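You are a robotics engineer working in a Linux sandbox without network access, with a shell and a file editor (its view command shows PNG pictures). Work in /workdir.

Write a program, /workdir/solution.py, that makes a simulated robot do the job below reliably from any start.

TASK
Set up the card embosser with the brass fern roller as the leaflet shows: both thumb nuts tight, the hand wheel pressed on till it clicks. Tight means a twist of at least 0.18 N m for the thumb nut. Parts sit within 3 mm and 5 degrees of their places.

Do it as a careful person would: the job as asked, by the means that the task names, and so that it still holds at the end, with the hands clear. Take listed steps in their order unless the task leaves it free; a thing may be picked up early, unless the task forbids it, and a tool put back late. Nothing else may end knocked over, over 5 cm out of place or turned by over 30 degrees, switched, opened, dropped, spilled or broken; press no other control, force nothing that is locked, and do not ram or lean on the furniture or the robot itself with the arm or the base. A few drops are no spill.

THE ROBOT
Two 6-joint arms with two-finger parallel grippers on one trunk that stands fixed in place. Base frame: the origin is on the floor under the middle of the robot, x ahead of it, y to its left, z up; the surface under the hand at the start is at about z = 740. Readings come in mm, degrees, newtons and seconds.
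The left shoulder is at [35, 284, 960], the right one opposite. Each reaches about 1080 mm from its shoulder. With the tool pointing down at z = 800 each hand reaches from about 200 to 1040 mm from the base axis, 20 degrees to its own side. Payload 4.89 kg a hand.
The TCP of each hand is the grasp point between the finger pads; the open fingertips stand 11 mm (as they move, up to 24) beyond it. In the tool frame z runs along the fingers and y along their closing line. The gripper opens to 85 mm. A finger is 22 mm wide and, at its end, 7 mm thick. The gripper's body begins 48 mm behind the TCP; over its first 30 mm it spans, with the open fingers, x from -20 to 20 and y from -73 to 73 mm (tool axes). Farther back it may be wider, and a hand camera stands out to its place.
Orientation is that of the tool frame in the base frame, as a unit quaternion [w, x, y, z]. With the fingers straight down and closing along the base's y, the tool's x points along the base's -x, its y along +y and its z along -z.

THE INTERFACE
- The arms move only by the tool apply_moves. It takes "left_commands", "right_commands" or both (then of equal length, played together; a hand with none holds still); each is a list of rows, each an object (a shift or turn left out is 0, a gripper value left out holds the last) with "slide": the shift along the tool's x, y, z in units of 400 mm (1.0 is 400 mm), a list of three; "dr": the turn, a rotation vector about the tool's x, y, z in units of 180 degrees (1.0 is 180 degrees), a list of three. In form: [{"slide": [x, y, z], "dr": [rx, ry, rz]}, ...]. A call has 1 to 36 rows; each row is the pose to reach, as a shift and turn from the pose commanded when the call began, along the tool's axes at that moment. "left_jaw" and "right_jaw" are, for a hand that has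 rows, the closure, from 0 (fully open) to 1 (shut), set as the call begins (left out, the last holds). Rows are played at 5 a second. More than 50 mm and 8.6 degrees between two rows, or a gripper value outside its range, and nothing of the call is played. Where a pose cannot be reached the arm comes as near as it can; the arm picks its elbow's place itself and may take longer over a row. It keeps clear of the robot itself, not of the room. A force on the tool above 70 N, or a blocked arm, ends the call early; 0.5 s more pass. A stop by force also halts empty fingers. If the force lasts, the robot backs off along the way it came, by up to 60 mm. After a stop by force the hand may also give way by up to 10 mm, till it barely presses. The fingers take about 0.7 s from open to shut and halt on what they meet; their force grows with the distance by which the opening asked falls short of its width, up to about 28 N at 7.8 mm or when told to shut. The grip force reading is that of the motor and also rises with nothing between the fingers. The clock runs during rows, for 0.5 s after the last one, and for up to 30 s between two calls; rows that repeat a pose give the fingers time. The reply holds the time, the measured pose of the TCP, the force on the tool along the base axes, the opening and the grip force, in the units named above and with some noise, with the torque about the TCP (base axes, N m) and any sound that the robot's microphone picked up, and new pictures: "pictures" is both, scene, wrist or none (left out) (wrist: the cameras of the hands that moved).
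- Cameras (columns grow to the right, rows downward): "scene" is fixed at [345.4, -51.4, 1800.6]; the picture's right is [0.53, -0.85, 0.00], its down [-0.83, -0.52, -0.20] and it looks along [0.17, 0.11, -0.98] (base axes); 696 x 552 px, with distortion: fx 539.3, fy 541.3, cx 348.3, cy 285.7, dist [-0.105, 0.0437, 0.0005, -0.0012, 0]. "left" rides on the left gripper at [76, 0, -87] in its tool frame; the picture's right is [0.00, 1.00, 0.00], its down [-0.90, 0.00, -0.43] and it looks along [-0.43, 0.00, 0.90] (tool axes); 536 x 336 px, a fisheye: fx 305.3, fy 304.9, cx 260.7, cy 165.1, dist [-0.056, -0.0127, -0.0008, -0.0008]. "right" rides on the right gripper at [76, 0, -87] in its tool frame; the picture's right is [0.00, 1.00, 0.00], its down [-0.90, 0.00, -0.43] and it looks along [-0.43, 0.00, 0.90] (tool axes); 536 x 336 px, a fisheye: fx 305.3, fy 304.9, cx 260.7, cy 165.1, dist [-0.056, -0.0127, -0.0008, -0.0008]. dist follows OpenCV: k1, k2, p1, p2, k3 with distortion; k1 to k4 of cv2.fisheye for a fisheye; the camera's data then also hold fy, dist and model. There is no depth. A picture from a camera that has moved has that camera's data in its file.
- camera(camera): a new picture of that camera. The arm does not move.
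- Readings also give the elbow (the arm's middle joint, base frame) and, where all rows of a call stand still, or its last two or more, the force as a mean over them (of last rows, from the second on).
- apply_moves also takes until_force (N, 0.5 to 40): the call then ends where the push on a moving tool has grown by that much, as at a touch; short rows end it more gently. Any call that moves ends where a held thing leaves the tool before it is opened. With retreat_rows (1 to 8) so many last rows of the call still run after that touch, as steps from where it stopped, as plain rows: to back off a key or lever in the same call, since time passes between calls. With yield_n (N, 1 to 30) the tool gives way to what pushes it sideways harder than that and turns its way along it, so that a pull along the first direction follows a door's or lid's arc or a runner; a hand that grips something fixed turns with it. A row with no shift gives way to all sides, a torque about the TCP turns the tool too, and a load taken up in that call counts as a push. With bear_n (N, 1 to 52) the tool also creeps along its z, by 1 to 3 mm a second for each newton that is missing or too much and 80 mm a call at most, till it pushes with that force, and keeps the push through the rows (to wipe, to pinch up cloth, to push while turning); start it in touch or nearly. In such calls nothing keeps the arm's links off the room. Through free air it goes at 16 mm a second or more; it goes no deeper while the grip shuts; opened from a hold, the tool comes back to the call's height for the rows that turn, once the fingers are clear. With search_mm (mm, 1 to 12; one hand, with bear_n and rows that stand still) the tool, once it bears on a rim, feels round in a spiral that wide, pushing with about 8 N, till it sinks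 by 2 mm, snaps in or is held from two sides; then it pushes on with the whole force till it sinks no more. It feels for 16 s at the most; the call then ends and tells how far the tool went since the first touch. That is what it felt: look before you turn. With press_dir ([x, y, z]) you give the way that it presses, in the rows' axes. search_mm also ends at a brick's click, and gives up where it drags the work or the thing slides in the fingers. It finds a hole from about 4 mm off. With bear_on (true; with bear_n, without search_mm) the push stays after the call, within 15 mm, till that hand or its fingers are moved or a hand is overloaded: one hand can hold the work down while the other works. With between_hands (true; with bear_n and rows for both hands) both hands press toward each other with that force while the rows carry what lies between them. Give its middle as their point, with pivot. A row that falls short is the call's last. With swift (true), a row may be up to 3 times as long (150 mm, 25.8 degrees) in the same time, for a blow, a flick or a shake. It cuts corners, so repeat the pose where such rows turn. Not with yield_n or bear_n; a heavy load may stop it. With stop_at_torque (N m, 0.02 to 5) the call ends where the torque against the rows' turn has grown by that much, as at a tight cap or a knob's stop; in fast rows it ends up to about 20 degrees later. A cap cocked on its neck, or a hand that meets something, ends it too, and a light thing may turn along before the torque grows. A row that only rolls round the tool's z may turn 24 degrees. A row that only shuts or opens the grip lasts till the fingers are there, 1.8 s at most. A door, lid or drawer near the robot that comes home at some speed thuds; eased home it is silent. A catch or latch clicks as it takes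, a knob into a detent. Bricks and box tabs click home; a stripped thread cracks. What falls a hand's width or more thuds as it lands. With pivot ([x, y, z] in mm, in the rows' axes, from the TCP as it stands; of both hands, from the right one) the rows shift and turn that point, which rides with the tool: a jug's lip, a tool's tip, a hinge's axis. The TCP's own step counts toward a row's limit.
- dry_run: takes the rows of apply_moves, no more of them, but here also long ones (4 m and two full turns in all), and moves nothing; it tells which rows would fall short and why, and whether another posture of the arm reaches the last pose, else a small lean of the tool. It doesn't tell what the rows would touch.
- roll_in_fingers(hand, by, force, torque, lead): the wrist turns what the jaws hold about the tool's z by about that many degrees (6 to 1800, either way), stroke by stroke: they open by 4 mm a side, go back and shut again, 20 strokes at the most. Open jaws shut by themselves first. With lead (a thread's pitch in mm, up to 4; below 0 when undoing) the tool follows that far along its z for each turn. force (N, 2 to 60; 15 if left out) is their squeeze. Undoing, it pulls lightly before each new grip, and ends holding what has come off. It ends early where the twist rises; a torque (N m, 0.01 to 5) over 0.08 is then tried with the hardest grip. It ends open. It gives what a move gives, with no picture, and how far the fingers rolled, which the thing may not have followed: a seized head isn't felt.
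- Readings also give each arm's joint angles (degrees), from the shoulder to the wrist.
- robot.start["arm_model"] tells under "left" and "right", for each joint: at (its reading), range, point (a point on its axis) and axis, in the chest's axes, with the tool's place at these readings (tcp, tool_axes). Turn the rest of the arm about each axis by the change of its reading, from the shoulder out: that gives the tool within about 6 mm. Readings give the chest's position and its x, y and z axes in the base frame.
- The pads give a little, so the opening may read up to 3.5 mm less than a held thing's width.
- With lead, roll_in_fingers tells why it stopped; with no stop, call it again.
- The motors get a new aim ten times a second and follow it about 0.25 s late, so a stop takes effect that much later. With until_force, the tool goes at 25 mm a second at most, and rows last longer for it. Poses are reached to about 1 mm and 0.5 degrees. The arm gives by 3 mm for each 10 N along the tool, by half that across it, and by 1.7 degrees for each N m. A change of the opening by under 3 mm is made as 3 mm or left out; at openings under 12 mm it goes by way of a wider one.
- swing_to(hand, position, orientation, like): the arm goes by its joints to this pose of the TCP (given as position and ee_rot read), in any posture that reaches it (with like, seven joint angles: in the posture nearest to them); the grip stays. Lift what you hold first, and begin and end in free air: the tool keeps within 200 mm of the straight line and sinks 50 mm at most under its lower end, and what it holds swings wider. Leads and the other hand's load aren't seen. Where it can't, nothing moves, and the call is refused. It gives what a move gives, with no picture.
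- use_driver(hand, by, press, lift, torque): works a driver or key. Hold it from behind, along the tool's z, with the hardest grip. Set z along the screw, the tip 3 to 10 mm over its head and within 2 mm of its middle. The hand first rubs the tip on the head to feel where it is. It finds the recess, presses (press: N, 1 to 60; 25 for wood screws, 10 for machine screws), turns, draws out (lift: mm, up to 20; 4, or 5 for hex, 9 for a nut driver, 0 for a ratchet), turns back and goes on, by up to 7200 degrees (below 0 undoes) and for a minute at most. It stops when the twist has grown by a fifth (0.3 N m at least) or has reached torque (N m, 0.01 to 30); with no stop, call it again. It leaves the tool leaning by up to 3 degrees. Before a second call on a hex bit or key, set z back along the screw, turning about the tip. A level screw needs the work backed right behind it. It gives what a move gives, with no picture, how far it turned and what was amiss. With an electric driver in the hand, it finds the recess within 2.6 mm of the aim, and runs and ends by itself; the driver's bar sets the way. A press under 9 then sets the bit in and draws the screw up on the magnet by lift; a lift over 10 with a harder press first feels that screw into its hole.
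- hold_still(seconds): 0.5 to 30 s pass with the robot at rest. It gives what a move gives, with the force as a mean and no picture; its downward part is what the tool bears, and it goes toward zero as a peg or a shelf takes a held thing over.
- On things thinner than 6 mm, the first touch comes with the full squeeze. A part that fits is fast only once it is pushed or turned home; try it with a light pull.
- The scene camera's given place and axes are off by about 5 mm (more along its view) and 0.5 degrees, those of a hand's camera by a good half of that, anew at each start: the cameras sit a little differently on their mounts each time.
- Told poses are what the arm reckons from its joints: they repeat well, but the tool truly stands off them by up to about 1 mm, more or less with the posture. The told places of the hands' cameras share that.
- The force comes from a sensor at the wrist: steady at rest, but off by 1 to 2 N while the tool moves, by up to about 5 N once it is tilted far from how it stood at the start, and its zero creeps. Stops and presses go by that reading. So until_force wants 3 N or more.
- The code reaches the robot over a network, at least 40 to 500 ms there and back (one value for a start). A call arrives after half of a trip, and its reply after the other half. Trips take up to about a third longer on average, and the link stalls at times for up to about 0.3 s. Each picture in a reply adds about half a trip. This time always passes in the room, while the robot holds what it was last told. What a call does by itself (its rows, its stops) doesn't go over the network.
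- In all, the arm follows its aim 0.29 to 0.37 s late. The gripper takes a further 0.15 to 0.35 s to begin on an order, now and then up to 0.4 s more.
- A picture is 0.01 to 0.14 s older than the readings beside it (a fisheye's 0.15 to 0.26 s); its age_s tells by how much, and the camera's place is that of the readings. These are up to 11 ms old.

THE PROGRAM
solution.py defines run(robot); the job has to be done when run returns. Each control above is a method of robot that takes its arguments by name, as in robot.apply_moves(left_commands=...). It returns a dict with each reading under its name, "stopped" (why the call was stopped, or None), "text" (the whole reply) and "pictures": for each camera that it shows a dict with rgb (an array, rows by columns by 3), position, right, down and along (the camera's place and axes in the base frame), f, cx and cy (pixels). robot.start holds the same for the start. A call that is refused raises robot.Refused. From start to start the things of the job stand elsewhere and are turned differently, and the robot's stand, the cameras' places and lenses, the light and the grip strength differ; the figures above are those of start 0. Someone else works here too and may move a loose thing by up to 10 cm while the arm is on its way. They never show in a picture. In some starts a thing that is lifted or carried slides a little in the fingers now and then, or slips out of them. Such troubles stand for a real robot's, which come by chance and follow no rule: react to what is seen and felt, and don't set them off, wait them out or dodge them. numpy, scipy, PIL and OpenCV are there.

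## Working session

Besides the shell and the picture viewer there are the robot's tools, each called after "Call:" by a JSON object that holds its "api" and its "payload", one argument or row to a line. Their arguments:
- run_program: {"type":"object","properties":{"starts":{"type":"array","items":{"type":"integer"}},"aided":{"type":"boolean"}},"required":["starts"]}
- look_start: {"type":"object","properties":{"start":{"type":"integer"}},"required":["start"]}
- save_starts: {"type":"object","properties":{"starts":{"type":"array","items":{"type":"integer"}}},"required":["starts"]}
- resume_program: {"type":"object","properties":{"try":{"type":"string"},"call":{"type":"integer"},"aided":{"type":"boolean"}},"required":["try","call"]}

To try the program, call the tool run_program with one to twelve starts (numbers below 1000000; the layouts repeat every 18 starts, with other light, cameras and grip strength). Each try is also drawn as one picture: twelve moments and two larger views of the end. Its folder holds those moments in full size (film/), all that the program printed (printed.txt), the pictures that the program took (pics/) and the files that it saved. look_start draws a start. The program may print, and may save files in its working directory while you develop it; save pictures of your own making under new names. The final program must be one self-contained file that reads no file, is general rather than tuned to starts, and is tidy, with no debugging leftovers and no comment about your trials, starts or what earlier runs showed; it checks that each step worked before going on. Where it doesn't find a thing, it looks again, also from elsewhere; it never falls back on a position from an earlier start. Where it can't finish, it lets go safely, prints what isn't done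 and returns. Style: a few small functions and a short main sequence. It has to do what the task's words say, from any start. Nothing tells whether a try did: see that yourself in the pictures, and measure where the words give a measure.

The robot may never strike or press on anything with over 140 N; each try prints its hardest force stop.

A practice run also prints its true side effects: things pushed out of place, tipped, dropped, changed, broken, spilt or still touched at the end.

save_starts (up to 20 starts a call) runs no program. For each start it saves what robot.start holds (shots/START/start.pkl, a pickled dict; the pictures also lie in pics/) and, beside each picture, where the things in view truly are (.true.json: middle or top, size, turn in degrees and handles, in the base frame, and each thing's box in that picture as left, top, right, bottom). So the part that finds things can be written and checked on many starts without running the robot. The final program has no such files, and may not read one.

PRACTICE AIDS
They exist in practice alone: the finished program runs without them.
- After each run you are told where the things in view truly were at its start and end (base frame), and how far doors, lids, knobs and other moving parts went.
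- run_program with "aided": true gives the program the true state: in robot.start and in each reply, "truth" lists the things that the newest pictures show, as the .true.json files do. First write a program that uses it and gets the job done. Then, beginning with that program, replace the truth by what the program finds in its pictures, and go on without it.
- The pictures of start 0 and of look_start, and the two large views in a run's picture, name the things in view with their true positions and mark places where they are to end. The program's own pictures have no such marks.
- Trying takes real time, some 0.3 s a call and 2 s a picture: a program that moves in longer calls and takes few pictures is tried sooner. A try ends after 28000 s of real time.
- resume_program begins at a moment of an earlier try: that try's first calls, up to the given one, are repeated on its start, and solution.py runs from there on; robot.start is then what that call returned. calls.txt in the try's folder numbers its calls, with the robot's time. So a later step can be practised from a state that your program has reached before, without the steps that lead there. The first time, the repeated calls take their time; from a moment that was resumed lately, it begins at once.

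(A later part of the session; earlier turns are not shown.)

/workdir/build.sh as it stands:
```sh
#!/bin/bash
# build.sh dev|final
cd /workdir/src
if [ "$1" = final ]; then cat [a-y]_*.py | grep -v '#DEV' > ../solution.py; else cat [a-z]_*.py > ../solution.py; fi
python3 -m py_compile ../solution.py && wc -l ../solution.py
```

```bash
cd /workdir && cat src/e_bench.py src/f_plan.py
```

```text
# ---------------------------------------------------------------- what lies where

class Bench:
    """What is known of the things on the bench."""

    def __init__(self, robot):
        self.hands = [Hand(robot, 'left'), Hand(robot, 'right')]
        self.frame = None
        self.fixed = [TABLE_TOP]    # solids to keep clear of that are no parts
        self.tall = []              # solids that hide what is behind them: the frame and the leaflet
        self.loose, self.fitted = [], []

    def furnish(self, frame, leaflet=None):
        self.frame, self.tall = frame, placed(FRAME, frame)
        self.fixed = [TABLE_TOP, WALL.at(frame), *self.tall]
        if leaflet is not None:
            self.tall += placed(LEAFLET, leaflet)
            self.fixed += placed(LEAFLET_BULK, leaflet)

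    def parts(self, but=None):
        return [solid for part in self.loose + self.fitted if part is not but for solid in part.solids]

    def obstacles(self, but=None):
        return self.fixed + self.parts(but)

    def covers(self, but=None):
        return self.tall + self.parts(but)

    def shows(self, view, point, but=None):
        """Whether a point is over the bench, with nothing known on the sight line to it."""
        place = carry(inv(self.frame), point)
        return ((place[:2] > BENCH[0]).all() and (place[:2] < BENCH[1]).all() and 0 < place[2] < 170
                and first_crossing(self.covers(but) + view.fingers, view.eye, point)[0] > 1.01)

    def travel(self, hand, goal, width=None):
        """Moves a hand through free air, with the other one out of the way."""
        other = self.hands[self.hands[0] is hand]
        if apart(other.at, other.home) > 30 and goal is not hand.home:
            self.travel(other, other.home)
        hand.play(hand.route(goal, max(hand.width, width or 0), self.obstacles(hand.load)), width)
        if apart(hand.at, goal) > 8:
            raise Trouble(f'the {hand.name} hand was stopped on its way')

    def look_from(self, hand, T):
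        self.travel(hand, T, 85)
        return hand.look()

    def viewpoints(self, hand, target, ways):
        """Of the ways (yaw, lean, distance) to look at a point, the tool poses that are free and in reach."""
        obstacles = self.obstacles()
        for yaw, lean, distance in ways:
            T = backed(aimed(target, yaw, lean) @ pose(turn=turn_of(CAMERA)), distance) @ inv(CAMERA)
            if hand.effort(T) < np.inf and hand.stretch(T) < REACH - 10 and hand.room(T, 85, obstacles) > 15:
                yield T


def find_frame(bench):
    for x, y in ((600, 0), (560, 110), (560, -110), (640, 50)):
        view = bench.look_from(bench.hands[1], aimed((x, y, 1110), lean=-3))
        corners = np.vstack([solid.points for solid in FRAME])
        starts = [T for blob in blobs(view, 'pure green') for T, _ in headings(view, blob, corners, np.eye(4), 60)]
        fits = [fit([view], FRAME, T, (20, 20, 3, 0, 0, 10), (12, 8, 4, 2)) for T in starts]
        frame, score = max(fits, key=lambda f: f[1], default=(None, 0))
        log('frame', score, frame)  #DEV
        if score > 0.45:
            return bench.furnish(frame)
    raise Trouble('the frame is not to be seen')


def find_leaflet(bench, views):
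    """Finds the leaflet that stands behind the frame, so as to keep clear of it. False if it doesn't show."""
    starts = [bench.frame @ pose((x, y, 0)) for x in (85, 115) for y in range(-150, 151, 25)]
    fits = [fit(views, LEAFLET, T, (20, 20, 0, 0, 0, 4), (14, 6, 3), placed(FRAME, bench.frame)) for T in starts]
    leaflet, score = max(fits, key=lambda f: f[1])
    log('leaflet', score, leaflet, sorted(round(f[1], 2) for f in fits)[-4:])  #DEV
    bench.furnish(bench.frame, leaflet)
    return score > 0.4


def calibrate(bench, hand):
    """Looks at the empty frame from several sides to learn its place and how the camera is mounted."""
    views = []
    for yaw, leans, distances in ((-60, (10, 25, 40), (270, 330)), (0, (-15, 0, 15), (300, 350)), (0, (30, 40), (230, 270)),
                                  (50, (0, 15, 30), (220, 260)), (90, (10, 25), (230, 290))):
        ways = product([-hand.side * yaw], leans, distances)
        views += [bench.look_from(hand, T) for T in islice(bench.viewpoints(hand, carry(bench.frame, (0, 0, 70)), ways), 1)]
    hand.frame, score = fit(views, FRAME, bench.frame, (5, 5, 2, 0, 0, 2), (10, 6, 3, 2, 2),
                            mount_spread=(2, 2, 5, 0.3, 0.3, 0.3))
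    log('calibrated', hand.name, len(views), score, hand.frame, hand.mount)  #DEV
    if score < 0.35:
        raise Trouble(f"the {hand.name} camera's pictures of the frame don't agree")


# From where the bench is looked over: the hand, its place in the frame's axes and its yaw.
LOOKOUTS = ((1, -130, -260, 0), (0, -150, 230, 0), (1, -170, 0, 0), (1, 40, -400, 45), (0, 40, 400, -45),
            (1, -40, -160, 80), (0, -40, 160, -80))


def look_round(bench):
    for which, x, y, yaw in LOOKOUTS:
        hand = bench.hands[which]
        yield bench.look_from(hand, hand.drawn_in(aimed(carry(bench.frame, (x, y, 320)), yaw)))


def survey(bench, views):
    """Goes through pictures of the bench till all the parts have been seen well."""
    kinds, seen = [kind for kind, _ in STEPS], []
    for count, view in enumerate(views, 1):
        seen = distinct(seen + [part for kind in set(kinds) for part in resting([view], kind, bench.shows, bench.tall)])
        parts = [part for kind in set(kinds) for part in [p for p in seen if p.kind is kind][:kinds.count(kind)]]
        log('survey', [(p.kind.name, round(p.score, 2), p.at) for p in seen])  #DEV
        if count >= 2 and len(parts) == len(kinds) and min(part.score for part in parts) > 0.45:
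            break
    bench.loose = parts
    for part in parts:
        bench.fixed += placed({FERN: CRADLE, WHEEL: CHOCK}.get(part.kind, []), part.at)


def close_views(bench, part):
    """Two pictures of a part's place from near by and from different sides."""
    covers, points = bench.covers(part), carry(part.at, part.kind.skin)
    spots = []
    for hand in bench.hands:
        for T in bench.viewpoints(hand, part.middle, product(range(-135, 136, 45), (-10, 15, 35), (210, 280))):
            eye = (T @ CAMERA)[:3, 3]
            hidden = np.mean(first_crossing(covers, eye, points) < 1)
            cost = hand.effort(T) + 80 * hidden + norm(eye - part.middle) / 10 + abs(lean_of(T) - 15) + np.random.uniform(0, 6)
            spots.append((cost, hand, T, eye - part.middle))
    pairs = [(a[0] + b[0] + abs(angle_between(a[3], b[3]) - 55) / 2, a[1], a[2], b[2])
             for a, b in product(spots, spots) if a[1] is b[1] and angle_between(a[3], b[3]) > 25]
    _, hand, *poses = min(pairs, key=lambda pair: pair[0], default=(0, None))
    return [bench.look_from(hand, T) for T in sorted(poses, key=lambda T: apart(T, hand.at))]


def recognise(bench, views, part, seat):
    """The part as the pictures show it, or None. It may lie at rest, in its seat, where it was, or anyhow."""
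    kind, covers = part.kind, bench.covers(part)

    def shows(view, point):
        return bench.shows(view, point, part)

    def near(hint):
        return Part(kind, *fit(views, kind.solids, hint, (3,) * 6, (8, 4, 2), covers))

    def propped(parts):
        return [Part(kind, p.at, 0.8 * p.score) for p in parts
                if abs(clearance(carry(p.at, kind.corners), bench.obstacles(part))) < 3]

    found = resting(views, kind, shows, covers) + propped([near(part.at)])
    if apart(part.at, bench.frame @ seat) < 100:
        found.append(near(bench.frame @ way_in(kind, seat, 0 if part.fast else kind.slack / 2)))
    if max((p.score for p in found), default=0) < 0.45:
        found += propped(askew(views, kind, shows, covers))
    others = [other for other in bench.loose + bench.fitted if other is not part and other.kind is kind]
    found = [p for p in distinct(found) if all(norm(p.middle - other.middle) > 15 for other in others)]
    log('recognise', kind.name, part.at, [(round(p.score, 2), p.at) for p in found])  #DEV
    return max(found, key=lambda p: p.score - norm(p.middle - part.middle) / 500, default=None)


def inspect(bench, part, seat):
    """Looks at a part from near by and notes how it lies. False if it isn't there."""
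    for _ in range(3):
        views = close_views(bench, part)
        seen = recognise(bench, views, part, seat) if views else None
        keep(bench, views, part, seen)  #DEV
        if not seen:
            return False
        moved = norm(seen.middle - part.middle)
        part.at, part.score = seen.at, seen.score
        if moved < 40:
            break
    return True


def patches(bench, view, part):
    """Places where a picture shows the part's paint, in about its size, on nothing that is known."""
    for blob in blobs(view, part.kind.paint):
        far = view.on_level(middle(blob), TABLE + 10)
        point = view.eye + (far - view.eye) * min(first_crossing(bench.covers(part), view.eye, far, 0)[0] - 0.03, 1)
        if bench.shows(view, point, part) and lay_on(view, blob, part.kind.body, pose(point))[1] > 0.2:
            yield point


def find(bench, part, seat):
    """Finds a part where it was, or else anywhere on the bench."""
    if inspect(bench, part, seat):
        return
    tried = []
    for view in look_round(bench):
        for point in list(patches(bench, view, part)):
            if sum(norm(point - other) < 30 for other in tried) < 2:
                tried.append(point)
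                part.at = pose(point)
                if inspect(bench, part, seat):
                    return
    raise Trouble(f'the {part.kind.name} is not to be seen')


# ---------------------------------------------------------------- choosing hands and grips

LIFT = 40           # how far a part is lifted before it is carried
STAND_OFF = 45      # from this far back the hand comes to a grip
LINE_UP = 12        # this far clear of the embosser a part is lined up with its seat
UNWOUND, WOUND = 145, -120      # a stroke on a nut takes the wrist from one of these rolls to the other


@dataclass(eq=False)
class Plan:
    cost: float
    hand: Hand
    grip: Grip
    start: np.ndarray = None    # the part where it lies, in axes that suit the grip
    goal: np.ndarray = None     # the part where it is taken to


def by_cost(plans):
    return sorted((plan for plan in plans if plan.cost < np.inf), key=lambda plan: plan.cost)


def from_above(at, grip):
    return lean_of(at @ grip.tool) < MOST_LEAN and carry(at, grip.tips)[:, 2].min() > TABLE + 1.2


def grip_room(hand, at, grip, obstacles):
    """How much room a hand has while it comes to a part that lies so, grips it and lifts it."""
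    tool = at @ grip.tool
    poses = [backed(tool, back) for back in (fingertip(grip.opening) - fingertip(grip.width), 20, STAND_OFF)]
    poses.append(raised(tool, LIFT))
    if max(map(hand.effort, poses)) == np.inf or hand.room(tool, grip.opening, [TABLE_TOP]) < 1:
        return -np.inf
    return min(hand.room(T, grip.opening, [s for s in obstacles if s is not TABLE_TOP]) for T in poses)


def takes(bench, part, choices):
    """The ways in which a hand reaches these grips on a part where it lies, whatever stands round it."""
    starts = [(part.at @ turn, grip) for turn, grip in product(part.kind.turns, choices)]
    return by_cost(Plan(grip.cost + hand.effort(start @ grip.tool), hand, grip, start)
                   for start, grip in starts if from_above(start, grip) for hand in bench.hands)


def with_room(plans, part, obstacles):
    """Those of the plans that have room to take the part; the less room, the more they cost."""
    for plan in plans:
        room = grip_room(plan.hand, plan.start, plan.grip, obstacles)
        if room > 3 and grip_room(plan.hand, plan.start, plan.grip, part.solids) > 2:
            plan.cost += 2 * max(12 - room, 0)
            yield plan


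def hemmed_in(bench, part):
    """Whether no hand could take a part where it lies, were the embosser built."""
    obstacles = bench.fixed + [ASSEMBLED.at(bench.frame)]
    return not any(with_room(takes(bench, part, part.kind.moving), part, obstacles))


def seating(hand, kind, grip, seat, obstacles):
    """How a hand that holds a part so best brings it into its seat. The cost is infinite if it can't."""
    def poses(goal):
        return [way_in(kind, goal, distance) @ grip.tool for distance in (0, kind.entry + LINE_UP)]

    def cost(goal):
        unwound = abs(hand.roll(goal @ grip.tool) - UNWOUND) / 5 if kind is NUT else 0
        return max(map(hand.effort, poses(goal))) + unwound

    goals = [hand.frame @ seat @ turn for turn in kind.turns]
    for plan in by_cost(Plan(cost(goal), hand, grip, goal=goal) for goal in goals if from_above(goal, grip)):
        room = min(hand.room(T, grip.width + 6, obstacles) for T in poses(plan.goal))
        if room > 1.5:
            plan.cost += 3 * max(4 - room, 0)
            return plan
    return Plan(np.inf, hand, grip)


def plan_fitting(bench, part, seat, obstacles, tries=12):
    """The best way to take a part straight to its seat, or None."""
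    ending = lru_cache(None)(lambda hand, grip: seating(hand, part.kind, grip, seat, obstacles))
    plans = [Plan(p.cost + ending(p.hand, p.grip).cost, p.hand, p.grip, p.start, ending(p.hand, p.grip).goal)
             for p in takes(bench, part, part.kind.fitting)]
    return next(iter(by_cost(islice(with_room(by_cost(plans), part, obstacles), tries))), None)


def free_places(bench, part):
    """Places in the open on the bench, the handiest first."""
    others = [s for s in bench.obstacles(part) if s is not TABLE_TOP]
    places = [np.r_[carry(bench.frame, (x, y, 0))[:2], TABLE]
              for x, y in product((-130, -100, -60, -20), range(-340, 341, 40))]
    gaps = [clearance(place[None] + 10 * UP, others, 100) for place in places]
    costs = [norm(place - part.at[:3, 3]) / 8 + norm(place - bench.frame[:3, 3]) / 8 - gap
             for place, gap in zip(places, gaps)]
    return [places[i] for i in np.argsort(costs)[:10] if gaps[i] > 40]


def plan_moving(bench, part, seat):
    """A way to take a part to the open and to lay it down there in the handiest rest that can be had."""
    kind, obstacles, places = part.kind, bench.obstacles(part), free_places(bench, part)
    others, ways = [s for s in obstacles if s is not TABLE_TOP], takes(bench, part, kind.moving)
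    for rank, (tilt, spin, _) in enumerate(kind.rests):
        lying = [raised(kind.lying(tilt, spin) @ turn, 2.5) for turn in kind.turns]
        rest = {grip: min((T for T in lying if from_above(raised(T, TABLE), grip)), default=None,
                          key=lambda T: lean_of(T @ grip.tool)) for grip in {way.grip for way in ways}}
        plans = by_cost(Plan(way.cost + lean_of(rest[way.grip] @ way.grip.tool) / 2, way.hand, way.grip, way.start)
                        for way in ways if rest[way.grip] is not None)
        for plan in by_cost(islice(with_room(plans, part, obstacles), 12)):
            hand, grip = plan.hand, plan.grip
            for place in places:
                goals = [pose(place, (0, 0, yaw)) @ rest[grip] for yaw in range(0, 360, 30)]
                for goal in sorted(goals, key=lambda goal: hand.effort(goal @ grip.tool))[:6]:
                    if (grip_room(hand, goal, grip, obstacles) > 10 and clearance(carry(goal, kind.skin), others) >= 20
                            and (rank or plan_fitting(bench, Part(kind, raised(goal, -2.5)), seat, obstacles, 1))):
                        return Plan(plan.cost, hand, grip, plan.start, raised(goal, -2.5))
    raise Trouble(f'no hand can take the {kind.name} where it lies')
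```

```bash
cd /workdir && cat src/g_job.py src/z_dev.py; cat dev/ed.py dev/t_far.py dev/t_plan.py dev/truth.py dev/refit.py
```

```text
# ---------------------------------------------------------------- handling the parts

TIGHT = 0.21        # N m; the task asks for 0.18
FLATS = 24.8        # a nut reads narrower than this when it is held by its flats
# Where a part is tried, in turn, from the place that the pictures give for its seat.
NUDGES = ((0, 0), (0, 0), (0, 1), (0, -1), (0.8, 0), (-0.8, 0), (0, 2), (0, -2))


def let_go(hand, opening, distance=STAND_OFF):
    """Opens the fingers so wide and draws them back."""
    if hand.load:
        hand.load.at, hand.load = hand.at @ hand.hold, None
    hand.play([hand.at] * 3 + hand.line(hand.at, backed(hand.at, distance), 15), opening)


def close_on(hand, at, grip, opening):
    """Comes down round a part that lies so and grips it."""
    tool = at @ grip.tool
    above = backed(tool, 22)
    hand.play(hand.line(hand.at, above) + hand.line(above, tool, 6) + [tool], until_force=8)
    if apart(hand.at, tool) < 2.5:
        hand.play([hand.at] * 3, 0)
        log('  gripped', inv(tool) @ hand.at, hand.width, hand.reply[hand.name + '_grasp_force'], hand.force)  #DEV
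        if abs(hand.width - grip.width) < 3:
            return
    let_go(hand, opening)
    raise Trouble('the fingers did not close on the part')


def onto_flats(hand, at, grip):
    """Grips a nut anew, turned a little, till the pads lie on two of its flats. Gives the nut's pose."""
    way = -1 if hand.roll(hand.at) * at[2, 2] > 0 else 1
    for _ in range(2):
        if hand.width < FLATS:
            break
        turn = 22.5 - np.degrees(np.arccos(min(hand.width / 26.05, 1)))
        at, way = at @ about('z', way * turn), way if turn > 11 else -way
        let_go(hand, grip.opening, 22)
        close_on(hand, at, grip, grip.opening)
    return at


def take(bench, part, plan):
    """Takes a last look at a part, grips it and lifts it."""
    hand, grip = plan.hand, plan.grip
    bench.travel(hand, backed(plan.start @ grip.tool, STAND_OFF), grip.opening)
    at, score = fit([hand.look()], part.kind.solids, plan.start, (2, 2, 0.05, 0, 0, 0.5), (8, 4, 2), bench.covers(part))
    log('take', hand.name, part.kind.name, score, inv(plan.start) @ at, 'tool', at @ grip.tool, lean_of(at @ grip.tool))  #DEV
    if score < part.score / 2 or apart(at, plan.start) > 5:
        raise Trouble(f'the {part.kind.name} is no longer where it was')
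    close_on(hand, at, grip, grip.opening)
    part.at = onto_flats(hand, at, grip) if part.kind is NUT and abs(at[2, 2]) > 0.9 else at
    miss = inv(hand.at) @ part.at @ grip.tool
    hand.load, hand.hold = part, pose(miss[:3, 3] * (1, 0, 1), turn_of(miss) * (0, 1, 0)) @ inv(grip.tool)
    hand.go(raised(hand.at, LIFT), step=15)


def check_hold(hand, view):
    """Measures how the part sits in the fingers, in case it has slid."""
    part, held = hand.load, hand.at @ hand.hold
    axes = pose(carry(held, part.kind.body).mean(0), turn_of(hand.at))
    level, tilted = (fit([view], part.kind.solids, held, (2, 0.3, 2, 0, tilt, 0), (12, 6, 3, 2), axes=axes) for tilt in (0, 6))
    at, score = tilted if tilted[1] > level[1] + 0.1 else level
    log('  hold', level[1], inv(axes) @ level[0] @ inv(held) @ axes, tilted[1], inv(axes) @ tilted[0] @ inv(held) @ axes)  #DEV
    if score > 0.25:
        hand.hold = inv(hand.at) @ at


def lower(hand, depth):
    """Lowers the held part till it touches, and lets go of it."""
    hand.go(raised(hand.at, -depth), step=5, until_force=4)
    log('  set down', hand.at @ hand.hold, hand.force)  #DEV
    let_go(hand, hand.width + 12)


def put_down(bench, hand, place):
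    bench.travel(hand, raised(place, 25) @ inv(hand.hold))
    check_hold(hand, hand.look())
    hand.go(raised(place, 12) @ inv(hand.hold))
    lower(hand, 16)


def line_up(bench, hand, goal):
    """Brings the held part just short of its seat. Gives the seat as it is seen from there."""
    part = hand.load
    bench.travel(hand, way_in(part.kind, goal, part.kind.entry + LINE_UP) @ inv(hand.hold))
    view = hand.look()
    check_hold(hand, view)
    blockers = placed(part.kind.solids, hand.at @ hand.hold) + bench.parts(part)
    frame, score = fit([view], FRAME, hand.frame, (0.2, 0.2, 0, 0, 0, 0.05), (3, 2), blockers)
    log('  frame here', score, inv(hand.frame) @ frame)  #DEV
    return frame @ inv(hand.frame) @ goal


def turn_about(hand, axes, angle, step, **options):
    """Turns the hand about the z of the given axes."""
    angles = np.linspace(0, angle, int(abs(angle) / step) + 2)[1:]
    hand.play([axes @ about('z', a) @ inv(axes) @ hand.at for a in (*angles, angle)], **options)


def threaded(hand, stud):
    """Turns the held nut onto its stud, and tries it with a light pull."""
    turn_about(hand, stud, WOUND - hand.roll(hand.at), 8.4, bear_n=4, stop_at_torque=0.1)
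    turned = hand.at
    hand.go(raised(turned, 4.5), step=1)
    log('  pulled', hand.at[2, 3] - turned[2, 3], hand.force, inv(stud) @ turned @ hand.hold)  #DEV
    if hand.at[2, 3] > turned[2, 3] + 2:
        return False
    hand.go(raised(hand.at, -3))
    return True


def feed(hand, seat, inward):
    """Moves the held part toward its seat for as long as light touches let it on. Gives the way that is left."""
    short = np.inf
    while True:
        hand.go(pose(1.5 * inward) @ seat @ inv(hand.hold), step=4, until_force=5)
        before, short = short, (seat - hand.at @ hand.hold)[:3, 3] @ inward
        log('  in', inv(seat) @ hand.at @ hand.hold, hand.force)  #DEV
        if short < hand.load.kind.slack + 2 or short > before - 1:
            return short


def insert(bench, hand, goal):
    """Brings the held part into its seat by sight and by feel, and lets go of it there."""
    kind = hand.load.kind
    inward = goal[:3, 3] - way_in(kind, goal, 1)[:3, 3]
    for x, y in NUDGES:
        seat = pose((x, 0, y) if kind is WHEEL else (x, y, 0)) @ line_up(bench, hand, goal)
        hand.settle(way_in(kind, seat, kind.entry + 2) @ inv(hand.hold))
        log('  lined up', inv(seat) @ hand.at @ hand.hold, hand.force)  #DEV
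        short = feed(hand, seat, inward)
        if short < kind.slack + 2 and (kind is not NUT or threaded(hand, seat)):
            return let_go(hand, hand.width + 7)
        hand.go(pose(-inward * (kind.entry + LINE_UP - short)) @ hand.at, step=15)
    raise Trouble(f'the {kind.name} does not go into its seat')


def fastening(bench, part, seat, choices):
    """The best hand and grip for working on a part in its seat."""
    plans = by_cost(seating(hand, part.kind, grip, seat, bench.obstacles(part)) for hand, grip in product(bench.hands, choices))
    if not plans:
        raise Trouble(f'no hand reaches the {part.kind.name}')
    return plans[0].hand, plans[0].grip, plans[0].goal


def draw_tight(hand, idle):
    """Turns a snug nut on in small steps till the pads ride off its flats. Gives the twist that it bore."""
    twists, peak = [0], 0
    while len(twists) < 20 and hand.roll(hand.at) > WOUND - 43 and (peak < TIGHT or hand.width < FLATS):
        turn_about(hand, hand.at, 4, 8)
        twists.append(hand.torque[2] - idle)
        peak = np.mean(sorted(twists)[-2:])
        log('    twist', twists[-1], hand.roll(hand.at), hand.width)  #DEV
    return peak


def tighten(bench, nut, seat):
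    """Screws a nut down stroke by stroke. Between strokes the fingers pass over the bridge's handle."""
    hand, grip, at = fastening(bench, nut, seat, NUT.fitting)
    bench.travel(hand, backed(at @ grip.tool, 25), 31)
    for _ in range(10):
        idle = hand.torque[2]
        close_on(hand, raised(at, 1), grip, 31)
        turn_about(hand, hand.at, hand.roll(hand.at) - WOUND, 22.6, stop_at_torque=0.1)
        log('  stroke', hand.roll(hand.at), inv(at @ grip.tool)[:3] @ hand.at[:, 3], hand.force, hand.torque, hand.width)  #DEV
        nut.fast = bool(hand.stopped) and draw_tight(hand, idle) >= TIGHT
        let_go(hand, 31, 25)
        if nut.fast:
            return
        turn_about(hand, hand.at, -((UNWOUND + 10 - hand.roll(hand.at)) // 45 * 45), 22.6)
        at = at @ about('z', hand.roll(hand.at) - hand.roll(at @ grip.tool))
    raise Trouble('the thumb nut does not get tight')


def press_home(bench, wheel, seat):
    """Presses on the wheel's cap with the fingertips, harder and harder till it clicks."""
    hand, grip, at = fastening(bench, wheel, seat, PRESSING)
    bench.travel(hand, way_in(WHEEL, at, WHEEL.entry + LINE_UP) @ grip.tool, 0)
    hand.go(at @ grip.tool, step=4, until_force=5)
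    for force in range(10, 43, 4):
        hand.bear(force, at[:3, 1], 8)
        log('  press', force, inv(at @ grip.tool) @ hand.at, hand.force, hand.heard)  #DEV
        if 'snap' in hand.heard or 'click' in hand.heard:
            wheel.fast = True
            break
    hand.go(pose(-40 * at[:3, 1]) @ hand.at, step=10)


def recover(bench):
    """After a mishap: puts a held part back or down, and reckons where a lost one has fallen."""
    for hand in bench.hands:
        with suppress(Trouble):
            if hand.load:
                put_down(bench, hand, hand.load.at)
        with suppress(Trouble):
            if hand.load:
                lower(hand, 180)
        if hand.lost:
            part, hand.lost = hand.lost, None
            fall = first_crossing(bench.obstacles(part), part.middle, part.middle - UP)[0]
            part.at = raised(part.at, -max(fall - 10, 0))
            let_go(hand, 30, 30)


# ---------------------------------------------------------------- the job

def persist(bench, step, part, seat):
    """Finds a part and works on it, again and again till the step says that it is done."""
    mishaps = 0
    for _ in range(30):
        try:
            find(bench, part, seat)
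            if step(bench, part, seat):
                return
        except Trouble as trouble:
            print(f'Trying again: {trouble}.')
            recover(bench)
            mishaps += 1
            if mishaps == 10:
                break
    raise Trouble(f'the {part.kind.name} could not be fitted')


def move_clear(bench, part, seat):
    """Lays a part in the open if the embosser, once built, would bar the way to it."""
    if not hemmed_in(bench, part):
        return True
    plan = plan_moving(bench, part, seat)
    take(bench, part, plan)
    put_down(bench, plan.hand, plan.goal)


def in_seat(bench, part, seat):
    kind, goal = part.kind, bench.frame @ seat
    axis = 'xyz'.index(kind.axis)
    off = min(apart(part.at, way_in(kind, goal, short)) for short in np.linspace(0, 0 if part.fast else kind.slack, 7))
    log('in seat?', off, angle_between(part.at[:3, axis], goal[:3, axis]), inv(goal) @ part.at)  #DEV
    return off < 3 and angle_between(part.at[:3, axis], goal[:3, axis]) < 5


def fit_part(bench, part, seat):
    """Takes a part one move nearer to being in its seat, and fast where it has to be. True if it is so already."""
    fasten = {NUT: tighten, WHEEL: press_home}.get(part.kind)
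    if not in_seat(bench, part, seat):
        part.fast = False
        fitting = plan_fitting(bench, part, seat, bench.obstacles(part))
        plan = fitting or plan_moving(bench, part, seat)
        take(bench, part, plan)
        (insert if fitting else put_down)(bench, plan.hand, plan.goal)
    elif fasten and not part.fast:
        fasten(bench, part, seat)
    else:
        return True


def prepare(bench):
    find_frame(bench)
    lookouts = look_round(bench)
    views = list(islice(lookouts, 2))
    if not find_leaflet(bench, views) and not find_leaflet(bench, views + [next(lookouts)]):
        raise Trouble('the leaflet is not to be seen')
    for hand in bench.hands:
        calibrate(bench, hand)
    bench.frame = bench.hands[1].frame
    find_leaflet(bench, views)
    survey(bench, chain(views, lookouts))
    dump(bench)  #DEV


def assemble(bench):
    for part in bench.loose:
        if hemmed_in(bench, part):
            persist(bench, move_clear, part, dict(STEPS)[part.kind])
    for kind, seat in STEPS:
        place = bench.frame @ seat
        part = min((p for p in bench.loose if p.kind is kind), key=lambda p: apart(p.at, place), default=Part(kind, place))
        persist(bench, fit_part, part, seat)
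        bench.loose = [p for p in bench.loose if p is not part]
        bench.fitted.append(Part(kind, place))


def run(robot):
    bench = Bench(robot)
    try:
        prepare(bench)
        assemble(bench)
        print('The embosser is set up.')
    except Trouble as trouble:
        print(f'Stopped: {trouble}. Not fitted:', ', '.join(kind.name for kind, _ in STEPS[len(bench.fitted):]))
    for hand in bench.hands:
        with suppress(Trouble):
            bench.travel(hand, hand.home)


import pickle as _pickle, sys as _sys, time as _time


def _fmt(a):
    if isinstance(a, np.ndarray) and a.shape == (4, 4):
        return '<' + ' '.join(f'{v:.1f}' for v in a[:3, 3]) + ' | ' + ' '.join(f'{v:.1f}' for v in turn_of(a)) + '>'
    if isinstance(a, np.ndarray):
        return '[' + ' '.join(f'{v:.2f}' for v in a.ravel()) + ']'
    if isinstance(a, (list, tuple)):
        return '(' + ', '.join(_fmt(v) for v in a) + ')'
    if isinstance(a, (float, np.floating)):
        return f'{a:.2f}'
    return str(a)


_clock, _count, _live = [0], [0], __name__ != 'solution'
_read = Hand.read


def _timed(self, reply):
    _clock[0] = reply.get('clock', 0)
    _read(self, reply)


Hand.read = _timed


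def log(*args):
    if _live or getattr(log, 'on', False):
        _say(f'{_clock[0]:5.0f}', *[_fmt(a) for a in args])


_print = print


def _say(*args, end='\n'):
    _print(*args, end=end, file=open('log.txt', 'a') if _live else _sys.stdout)


def print(*args):
    _print(f'{_clock[0]:.0f}', *args)
    if _live:
        _say(f'{_clock[0]:5.0f} !!', *args)


def _plain(ss):
    return [s.__dict__ for s in ss]


def _views(views):
    return [({k: v for k, v in view.lens.items()}, view.told[:3, 3].copy(), view.mount.copy(), _plain(view.fingers)) for view in views]


def keep(bench, views, part, seen):
    if _live:
        _count[0] += 1
        name = f'k{_count[0]:03d}_inspect'
        parts = lambda ps: [(p.kind.name, p.at.copy()) for p in ps if p is not part]
        _pickle.dump(dict(views=_views(views), frame=bench.frame, tall=_plain(bench.tall), fixed=_plain(bench.fixed), loose=parts(bench.loose), fitted=parts(bench.fitted),
                          kind=part.kind.name, at=part.at.copy(), seen=seen and (seen.at, seen.score)), open(name + '.pkl', 'wb'))
        _say('   [' + name + ']', end=' ')


def dump(bench):
    if _live:
        _pickle.dump(dict(frame=bench.frame, frames=[h.frame for h in bench.hands], mounts=[h.mount for h in bench.hands], tall=_plain(bench.tall), fixed=_plain(bench.fixed),
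                          loose=[(p.kind.name, p.at, p.score) for p in bench.loose], looks=_looks), open('bench.pkl', 'wb'))
        for p in bench.loose:
            log('part', p.kind.name, p.score, p.at, p.middle)


_looks, _look = [], Hand.look


def _noted(self):
    view = _look(self)
    if len(_looks) < 24:
        _looks.append((self.name, _sys._getframe(2).f_code.co_name, _views([view])[0]))
    return view


Hand.look = _noted
_fit = fit


def fit(views, solids, T, spread, reaches, blockers=(), **options):
    before = _views(views) if 'mount_spread' in options else None
    result = _fit(views, solids, T, spread, reaches, blockers, **options)
    frame = _sys._getframe(1)
    caller = frame.f_code.co_name
    if caller == '<genexpr>' and 'axes' in options and spread[4] == 0:
        caller = 'hold'
    if _live and caller in ('take', 'hold', 'line_up', 'calibrate'):
        _count[0] += 1
        name = f'k{_count[0]:03d}_{caller}'
        _pickle.dump(dict(views=before or _views(views), solids=_plain(solids), T=T, spread=spread, reaches=reaches, blockers=_plain(blockers),
                          options=options, result=result), open(name + '.pkl', 'wb'))
        _say('   [' + name + ']', end=' ')
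    return result
def sub(f,a,b):
    s=open('/workdir/src/'+f).read(); assert s.count(a)==1,(f,s.count(a),a); open('/workdir/src/'+f,'w').write(s.replace(a,b))
from refit import *
import t_plan
from truth import things
def real(run,layout):
    d=load_bench(run); b=t_plan.setup(layout)
    for h,f in zip(b.hands,d['frames']): h.frame=f
    stands=[s for p in b.loose for s in placed({FERN:CRADLE,WHEEL:CHOCK}.get(p.kind,[]),p.at)]
    b.frame=d['frame']; find_leaflet(b,[v for n,c,v in d['looks'] if c=='look_round'][:2]); b.fixed+=stands
    return b
if __name__=='__main__':
  for s in (59,60,61,62):
    b=real(f'/workdir/runs/019_start{s}',s%18)
    for p in b.loose:
        if p.at[0,3]>b.frame[0,3]+50 and p.kind not in(FERN,RUBBER):
            ways=takes(b,p,p.kind.moving)
            for nm,obs in(('now',b.obstacles(p)),('built',b.fixed+[ASSEMBLED.at(b.frame)])):
                rooms=sorted(((grip_room(w.hand,w.start,w.grip,obs),i) for i,w in enumerate(ways)),reverse=True)[:1]
                print(s,p.kind.name,S._fmt(p.at),nm,len(ways),[(round(r,1),round(ways[i].cost),ways[i].grip.width,round(lean_of(ways[i].start@ways[i].grip.tool))) for r,i in rooms])
import sys,time,pickle
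sys.path.insert(0,'/workdir'); sys.path.insert(0,'/workdir/dev')
import solution as S
from solution import *
from truth import things,FR
K={k.name:k for k,_ in STEPS}
class R:
    Refused=KeyError
    def __init__(s,st): s.start=st
def play(self,poses,width=None,**o):
    prev=self.at
    for T in poses:
        d=inv(prev)@T; assert norm(d[:3,3])<50 and norm(turn_of(d))<8.6,(d,); prev=T
        if self.load:
            p=carry(inv(self.frame),(T@self.hold)[:3,3]); stats['minx']=min(stats['minx'],p[0]); stats['maxz']=max(stats['maxz'],p[2]); stats['rows']+=1
    self.at=poses[-1]
    if width is not None: self.width=width
Hand.play=play; Hand.look=lambda s:None
stats={}
def setup(s):
    b=Bench(R(pickle.load(open(f'/workdir/shots/{s}/start.pkl','rb'))))
    b.frame=pose((*FR[str(s)][:2],741))
    for h in b.hands: h.frame=b.frame
    leaf=b.frame@pose((86,0,0))
    for t in things(s):
        n=t['name']; c=t['centre']; y=t.get('yaw',0)
        if n=='embosser leaflet': leaf=pose((c[0]-102,c[1],740),(0,0,y+90))
        if n not in K: continue
        k=K[n]
        if k in(RUBBER,FERN):
            T=pose(c,(0,0,y))
            if k is RUBBER: T=T@pose((0,8.5,0))
        elif k is WHEEL: T=pose(c,(0,0,y+180))
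        elif k is NUT: T=pose((*c[:2],740))
        else: T=pose((*c[:2],740),(0,0,y+90))
        b.loose.append(Part(k,T,0.8))
        b.fixed+=placed({FERN:CRADLE,WHEEL:CHOCK}.get(k,[]),T)
    b.tall=placed(FRAME,b.frame)+placed(LEAFLET,leaf)
    b.fixed+=placed(FRAME,b.frame)+[WALL.at(b.frame)]+placed(LEAFLET_BULK,leaf)
    return b
def step(b,part,seat):
    kind=part.kind; out=[]
    for _ in range(6):
        t=time.time()
        n=len(close_views(b,part))
        f=plan_fitting(b,part,seat,b.obstacles(part)); p=f or plan_moving(b,part,seat)
        h,g=p.hand,p.grip
        room=grip_room(h,p.start,g,b.obstacles(part))
        b.travel(h,backed(p.start@g.tool,STAND_OFF),g.opening)
        h.at=raised(p.start@g.tool,LIFT); h.load=part; h.hold=inv(g.tool); h.width=g.width
        stats.update(minx=0,maxz=0,rows=0)
        b.travel(h,(way_in(kind,p.goal,kind.entry+LINE_UP) if f else raised(p.goal,25))@g.tool)
        out.append(f"{'fit' if f else 'MOVE'} {h.name[0]} v{n} c{p.cost:.0f}/{g.cost:.0f} room{room:.0f} lean{lean_of(p.start@g.tool):.0f}>{lean_of(p.goal@g.tool):.0f} rows{stats['rows']} x{stats['minx']:.0f} z{stats['maxz']:.0f} {time.time()-t:.1f}s"+('' if f else S._fmt(inv(b.frame)@p.goal)))
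        h.load=None; part.at=p.goal; h.at=backed(p.goal@g.tool,STAND_OFF); h.width=g.width+7
        if f: break
    assert len(close_views(b,part))==2
    if kind in(NUT,WHEEL):
        h,g,at=fastening(b,part,seat,NUT.fitting if kind is NUT else PRESSING)
        b.travel(h,way_in(kind,at,30)@g.tool,31 if kind is NUT else 0)
        out.append(f'fasten {h.name[0]} roll{h.roll(at@g.tool):.0f} lean{lean_of(at@g.tool):.0f} st{h.stretch(at@g.tool):.0f}')
    b.loose.remove(part); b.fitted.append(part)
    return out
if __name__=='__main__':
  for s in map(int,sys.argv[1:]):
    b=setup(s); print('start',s)
    for kind,seat in STEPS:
        part=min((p for p in b.loose if p.kind is kind),key=lambda p:apart(p.at,b.frame@seat))
        try: print('  ',kind.name[:6],' | '.join(step(b,part,seat)))
        except Trouble as e:
            print('  ',kind.name,'TROUBLE',e)
            for h in b.hands: h.load=None; h.at=h.home
            part.at=b.frame@seat; b.loose.remove(part); b.fitted.append(part)
import json,pickle,numpy as np
FR=json.load(open('/workdir/dev/frames.json'))
def things(s):
    th={}
    for c in ['scene','left','right']:
        for t in json.load(open(f'/workdir/shots/{s}/pics/000_{c}.true.json'))['things']:
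            if 'size' in t: th[(t['name'],tuple(t['centre']))]=t
    return list(th.values())
if __name__=='__main__':
  for s in range(18):
    f=FR[str(s)]; th=things(s)
    print(s,np.round(f[:2]),'; '.join(f"{t['name'].split()[0][:4]}{t['name'].split()[-1][:1]} {t['centre'][0]-f[0]:.0f},{t['centre'][1]-f[1]:.0f} {t.get('yaw',999):.0f}" for t in th), {t['foot_top_z'][0] for t in th if 'block' in t['name']})
import sys, pickle, glob, cv2, numpy as np
sys.path.insert(0,'/workdir')
import solution as S
from solution import *
from builtins import print
K={k.name:k for k,_ in STEPS}
def sol(ds):
    out=[]
    for d in ds:
        s=Solid.__new__(Solid); s.__dict__=d; out.append(s)
    return out
def load(f):
    d=pickle.load(open(f,'rb'))
    d['views']=[View(v[0],v[1],v[2],sol(v[3])) if len(v)==4 else View(v[0],np.array(v[0]['position'])-((0.9,0.6,-0.15) if v[1][0,3]>1 or 'k002' in f else (-0.4,-0.35,0.9)),v[1],sol(v[2])) for v in d['views']]
    for k in('solids','blockers','tall'):
        if k in d: d[k]=sol(d[k])
    if 'kind' in d:
        b=Bench.__new__(Bench); b.frame=d['frame']; b.tall=d['tall']; b.fixed=sol(d['fixed']) if 'fixed' in d else [TABLE_TOP]+b.tall
        b.loose=[Part(K[n],T) for n,T in d['loose']]; b.fitted=[Part(K[n],T) for n,T in d['fitted']]
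        d['bench']=b; d['part']=Part(K[d['kind']],d['at']); d['seat']=STEPS[min(len(b.fitted),7)][1]
    return d
def overlay(view, solids, T, blockers=(), scale=2, reach=2, marks=True):
    image = cv2.resize(view.lens['rgb'], None, fx=scale, fy=scale, interpolation=cv2.INTER_CUBIC)[..., ::-1].copy()
    if not marks: return image
    C, local = inv(view.at) @ T, placed([*blockers,*view.fingers], inv(T))
    points, paints, edge, normal = edges_near(view, solids, C, reach, local)
    px=view.pixels(carry(C, points)); miss = abs(((px - edge) * normal).sum(1))
    for p, m, n in zip((px + 0.5) * scale - 0.5, miss, normal):
        cv2.circle(image, tuple(int(round(v)) for v in p), 1, (255,0,255) if not n.any() else (0, 255, 0) if m < 1 else (255, 200, 0), -1)
    return image
def crop(view,solids,T,blockers=(),scale=5,pad=14,reach=2,marks=True,flip=True):
    im=overlay(view,solids,T,blockers,scale,reach,marks)
    px=view.pixels(carry(inv(view.at)@T,np.vstack([s.points for s in solids])))
    a=np.maximum(px.min(0)-pad,0).astype(int)*scale; b=(px.max(0)+pad).astype(int)*scale
    im=im[a[1]:b[1],a[0]:b[0]]
    return im
def row(ims,out=None):
    h=max(i.shape[0] for i in ims)
    im=np.hstack([np.pad(i,((0,h-i.shape[0]),(0,4),(0,0))) for i in ims])
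    if out: cv2.imwrite(out,im)
    return im
def grid(ims,cols,out):
    rows=[row(ims[i:i+cols]) for i in range(0,len(ims),cols)]
    w=max(r.shape[1] for r in rows)
    cv2.imwrite(out,np.vstack([np.pad(r,((0,4),(0,w-r.shape[1]),(0,0))) for r in rows]))


def load_bench(run):
    d=pickle.load(open(run+'/bench.pkl','rb'))
    d['mount']=dict(zip(('left','right'),d['mounts']))
    d['looks']=[(n,c,View(v[0],v[1],d['mount'][n],sol(v[3]))) for n,c,v in d['looks']]
    d['tall']=sol(d['tall']); d['fixed']=sol(d['fixed'])
    return d
```

```bash
cd /workdir && ./build.sh dev && nproc && python3 dev/truth.py | cut -c1-260
```

```text
1415 ../solution.py
2
0 [685.  78.] rubbr -107,235 31; fernr -50,279 31; presb -105,-349 -101; presb 138,-334 67; bridp -117,-8 99; thumn -18,-259 134; thumn -123,-239 81; handw 148,-260 -142; rollc -49,279 -59; ribbr 12,316 31; embol 188,9 -90 {740.0}
1 [735.  74.] rubbr -142,290 5; fernr -71,304 5; presb -137,-2 -75; presb 33,-178 53; bridp -61,-227 82; thumn -125,-96 121; thumn -131,-398 -116; handw 111,-345 141; chocb 110,-344 -129; rollc -70,304 -85 {740.0}
2 [782.  73.] rubbr -95,294 6; fernr -24,310 6; presb -98,-63 -73; presb -85,-253 -99; bridp -36,-440 -169; thumn 53,-336 -141; thumn 34,-115 -48; handw 182,-322 -169 {740.0}
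3 [833. 157.] rubbr -143,312 2; fernr -72,323 2; presb 197,-286 71; presb 20,-322 0; bridp -95,-192 27; thumn 221,-371 -124; thumn -119,-22 -175; handw 86,-399 -152; rollc -71,323 -88; ribbr -0,326 2 {740.0}
4 [782. -27.] rubbr -104,289 -23; fernr -34,270 -23; presb -69,-274 -124; presb -94,-80 60; bridp 76,-332 64; thumn -155,-52 111; thumn 233,-256 -95; handw 181,-323 -175; rollc -34,269 -113; ribbr 32,242 -23; chocb 180,-323 -84 {740.0}
5 [833. -76.] rubbr -98,259 30; fernr -40,302 30; presb -130,-347 111; presb -49,-196 140; bridp 42,-283 -83; thumn 67,17 -7; thumn -133,-97 -54; handw 219,-265 176; rollc -39,303 -60 {740.0}
6 [839. 125.] rubbr -73,307 5; fernr -2,322 5; presb -40,-394 29; presb 213,-251 -174; bridp -105,-191 -129; thumn -64,88 82; thumn 27,-333 -52; handw 61,-241 167 {740.0}
7 [683. -28.] rubbr -137,351 -7; fernr -64,350 -7; presb -66,-382 -92; presb 26,-151 44; bridp 210,-377 -174; thumn 98,-342 -39; thumn -22,-249 -147; handw 256,-203 178 {740.0}
8 [783. -23.] rubbr -50,356 -2; fernr 22,363 -2; presb -101,-94 -172; presb -19,-305 9; bridp -12,-195 -98; thumn 172,-401 -139; thumn 88,-345 -11; handw 246,-262 -168 {740.0}
9 [685. -79.] rubbr -139,286 -14; fernr -67,277 -14; presb -43,-363 -116; presb -104,61 178; bridp -20,-267 -153; thumn 151,-252 -29; thumn -128,-12 104; handw 228,-291 -156; ribbr 2,259 -14; rollc -67,276 -104; embol 167,88 -92 {740.0}
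10 [686. 122.] rubbr 18,302 -1; fernr 90,310 -1; presb -114,201 75; presb -151,-402 120; bridp -8,-272 -128; thumn 148,-349 59; thumn -102,14 -106; handw 158,-253 -176 {740.0}
11 [833. -23.] rubbr -127,313 4; fernr -56,326 4; presb -37,143 165; presb 21,-376 78; bridp -142,-276 70; thumn -36,-149 2; thumn -27,-307 -115; handw 84,-271 -151; rollc -55,326 -86; ribbr 16,331 4; giftt -128,593 -90 {740.0}
12 [682.  25.] rubbr 19,324 8; fernr 89,342 8; presb -104,-73 129; presb 46,-222 -151; bridp 8,-363 93; thumn -124,35 134; thumn -29,-236 137; handw 178,-263 170 {740.0}
13 [734.  21.] rubbr -109,204 27; fernr -49,245 27; presb 94,-216 -158; presb -3,-333 11; bridp -54,-227 -107; thumn 244,-281 -16; thumn -94,-79 -131; handw 172,-236 152; ribbr 15,278 27; rollc -48,245 -63; embol 188,39 -90 {740.0}
14 [734. -27.] rubbr -52,350 2; fernr 20,362 2; presb 155,-390 -40; presb -93,113 53; bridp -24,-341 -11; thumn 16,-130 27; thumn -122,22 157; handw 137,-276 176; rollc 21,362 -88 {740.0}
15 [835.  73.] rubbr -140,265 10; fernr -70,286 10; presb -76,119 -84; presb 173,-360 -30; bridp -50,-153 -58; thumn -100,-324 29; thumn 56,-281 -23; handw 192,-294 164; rollc -70,287 -80; ribbr -0,299 10 {740.0}
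16 [828.  27.] rubbr -51,351 -5; fernr 22,353 -5; presb -89,-286 -80; presb -11,-195 112; bridp 75,-337 92; thumn -45,-399 60; thumn -117,-67 -44; handw 196,-312 -148 {740.0}
17 [683.  74.] rubbr 11,361 -1; fernr 83,369 -1; presb -153,15 -39; presb -24,119 -148; bridp -90,-253 75; thumn 31,-353 -111; thumn 93,-338 80; handw 88,-283 -180 {740.0}
```

Call:
{"api": "run_program", "payload": {
  "starts": [72,73,74,76]
}}

```text
start 72: the program ran to its end; ended at 771 s after 317 calls; force stops 0; side effects: none; picture: runs/020_start72/film.png
truly, at the start (base frame, mm): rubber roller middle [578.0, 313.0, 772.0], turned 31.0 degrees; fern roller middle [635.0, 357.0, 772.0], turned 31.0 degrees; pressure block middle [580.0, -271.0, 752.0], turned -101.0 degrees; pressure block middle [823.0, -256.0, 752.0], turned 67.0 degrees; bridge plate middle [568.0, 70.0, 755.0], turned 99.0 degrees; thumb nut middle [667.0, -181.0, 747.0], turned 134.0 degrees; thumb nut middle [562.0, -161.0, 747.0], turned 81.0 degrees; hand wheel middle [833.0, -182.0, 772.0], turned -142.0 degrees; roller cradle middle [636.0, 357.0, 757.0], turned -59.0 degrees; ribbed roller middle [697.0, 394.0, 772.0], turned 31.0 degrees
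truly, at the end (base frame, mm): rubber roller middle [685.0, 67.0, 784.0], turned 0.0 degrees; fern roller middle [685.0, 76.0, 820.0], turned 0.0 degrees; pressure block middle [685.0, 20.0, 842.0], turned -90.0 degrees; pressure block middle [685.0, 130.0, 842.0], turned 90.0 degrees; bridge plate middle [684.0, 75.0, 870.0], turned 90.0 degrees; thumb nut middle [705.0, 130.0, 870.0], turned -102.0 degrees; thumb nut middle [665.0, 20.0, 870.0], turned -149.0 degrees; hand wheel middle [685.0, -2.0, 784.0], turned 180.0 degrees; yellow t-shirt middle [583.0, -646.0, 762.0], its own corners (two of the hem, then the upper outer ends) [[564.0, -698.0, 743.0], [582.0, -639.0, 742.0], [650.0, -667.0, 741.0], [471.0, -596.0, 741.0]], the middle of its top edge [591.0, -589.0, 742.0], 22% lying open; roller cradle middle [635.0, 357.0, 757.0], turned -59.0 degrees; gift tray middle [555.0, 670.0, 760.0], turned -90.0 degrees; ribbed roller middle [697.0, 394.0, 772.0], turned 31.0 degrees
765 The embosser is set up.

start 73: the program ran to its end; ended at 817 s after 409 calls; force stops 0; side effects: none; picture: runs/020_start73/film.png
truly, at the start (base frame, mm): rubber roller middle [593.0, 364.0, 772.0], turned 5.0 degrees; fern roller middle [664.0, 378.0, 772.0], turned 5.0 degrees; pressure block middle [598.0, 72.0, 752.0], turned -75.0 degrees; pressure block middle [768.0, -104.0, 752.0], turned 53.0 degrees; bridge plate middle [674.0, -153.0, 755.0], turned 82.0 degrees; thumb nut middle [610.0, -22.0, 747.0], turned 121.0 degrees; thumb nut middle [604.0, -324.0, 747.0], turned -116.0 degrees; hand wheel middle [846.0, -271.0, 772.0], turned 141.0 degrees; roller cradle middle [665.0, 378.0, 757.0], turned -85.0 degrees; ribbed roller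 middle [736.0, 384.0, 772.0], turned 5.0 degrees; chock block middle [845.0, -270.0, 746.0], turned -129.0 degrees
truly, at the end (base frame, mm): rubber roller middle [735.0, 67.0, 784.0], turned 0.0 degrees; fern roller middle [735.0, 76.0, 820.0], turned 0.0 degrees; pressure block middle [735.0, 20.0, 842.0], turned 90.0 degrees; bridge plate middle [735.0, 75.0, 870.0], turned 90.0 degrees; thumb nut middle [755.0, 130.0, 870.0], turned -120.0 degrees; thumb nut middle [715.0, 20.0, 870.0], turned -31.0 degrees; hand wheel middle [735.0, -2.0, 784.0], turned 0.0 degrees; yellow t-shirt middle [633.0, -646.0, 762.0], its own corners (two of the hem, then the upper outer ends) [[614.0, -698.0, 743.0], [632.0, -639.0, 742.0], [700.0, -667.0, 741.0], [521.0, -596.0, 741.0]], the middle of its top edge [641.0, -589.0, 742.0], 22% lying open; roller cradle middle [665.0, 378.0, 757.0], turned -85.0 degrees; gift tray middle [605.0, 670.0, 760.0], turned -90.0 degrees; ribbed roller middle [736.0, 384.0, 772.0], turned 5.0 degrees
254 Trying again: the fern roller does not go into its seat.
811 The embosser is set up.

start 74: the program ran to its end; ended at 1664 s after 556 calls; force stops 0; side effects: none; picture: runs/020_start74/film.png
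truly, at the start (base frame, mm): rubber roller middle [687.0, 367.0, 772.0], turned 6.0 degrees; fern roller middle [758.0, 383.0, 772.0], turned 6.0 degrees; pressure block middle [684.0, 10.0, 752.0], turned -73.0 degrees; pressure block middle [697.0, -180.0, 752.0], turned -99.0 degrees; bridge plate middle [746.0, -367.0, 755.0], turned -169.0 degrees; thumb nut middle [835.0, -263.0, 747.0], turned -141.0 degrees; thumb nut middle [816.0, -42.0, 747.0], turned -48.0 degrees; hand wheel middle [964.0, -249.0, 772.0], turned -169.0 degrees; roller cradle middle [758.0, 383.0, 757.0], turned -84.0 degrees; ribbed roller middle [829.0, 391.0, 772.0], turned 6.0 degrees
truly, at the end (base frame, mm): rubber roller middle [785.0, 66.0, 784.0], turned 0.0 degrees; fern roller middle [785.0, 75.0, 820.0], turned 0.0 degrees; pressure block middle [785.0, 130.0, 842.0], turned -90.0 degrees; pressure block middle [785.0, 20.0, 842.0], turned -90.0 degrees; bridge plate middle [746.0, -367.0, 755.0], turned -169.0 degrees; thumb nut middle [835.0, -263.0, 747.0], turned -141.0 degrees; thumb nut middle [816.0, -42.0, 747.0], turned -48.0 degrees; hand wheel middle [964.0, -249.0, 772.0], turned -169.0 degrees; yellow t-shirt middle [683.0, -646.0, 762.0], its own corners (two of the hem, then the upper outer ends) [[664.0, -698.0, 743.0], [682.0, -639.0, 742.0], [750.0, -667.0, 741.0], [571.0, -596.0, 741.0]], the middle of its top edge [691.0, -589.0, 742.0], 22% lying open; gift tray middle [655.0, 670.0, 760.0], turned -90.0 degrees
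459 Trying again: the bridge plate is not to be seen.
637 Trying again: the bridge plate is not to be seen.
810 Trying again: the bridge plate is not to be seen.
973 Trying again: the bridge plate is not to be seen.
1137 Trying again: the bridge plate is not to be seen.
1274 Trying again: no hand can take the bridge plate where it lies.
1289 Trying again: no hand can take the bridge plate where it lies.
1304 Trying again: no hand can take the bridge plate where it lies.
1460 Trying again: no hand can take the bridge plate where it lies.
1654 Trying again: the bridge plate is not to be seen.
1654 Stopped: the bridge plate could not be fitted. Not fitted: bridge plate, thumb nut, thumb nut, hand wheel

start 76: the program ran to its end; ended at 892 s after 346 calls; force stops 0; side effects: none; picture: runs/020_start76/film.png
truly, at the start (base frame, mm): rubber roller middle [678.0, 262.0, 772.0], turned -23.0 degrees; fern roller middle [748.0, 243.0, 772.0], turned -23.0 degrees; pressure block middle [713.0, -301.0, 752.0], turned -124.0 degrees; pressure block middle [688.0, -107.0, 752.0], turned 60.0 degrees; bridge plate middle [858.0, -359.0, 755.0], turned 64.0 degrees; thumb nut middle [627.0, -79.0, 747.0], turned 111.0 degrees; thumb nut middle [1015.0, -283.0, 747.0], turned -95.0 degrees; hand wheel middle [963.0, -350.0, 772.0], turned -175.0 degrees; roller cradle middle [748.0, 242.0, 757.0], turned -113.0 degrees; ribbed roller middle [814.0, 215.0, 772.0], turned -23.0 degrees
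truly, at the end (base frame, mm): rubber roller middle [785.0, -33.0, 784.0], turned 0.0 degrees; fern roller middle [785.0, -24.0, 820.0], turned 0.0 degrees; bridge plate middle [785.0, -25.0, 870.0], turned 90.0 degrees; thumb nut middle [805.0, 30.0, 870.0], turned -124.0 degrees; thumb nut middle [765.0, -80.0, 870.0], turned -33.0 degrees; hand wheel middle [785.0, -102.0, 784.0], turned -180.0 degrees; gift tray middle [655.0, 570.0, 760.0], turned -90.0 degrees
309 Trying again: the bridge plate is no longer where it was.
340 Trying again: the bridge plate slipped out of the fingers.
884 The embosser is set up.
```

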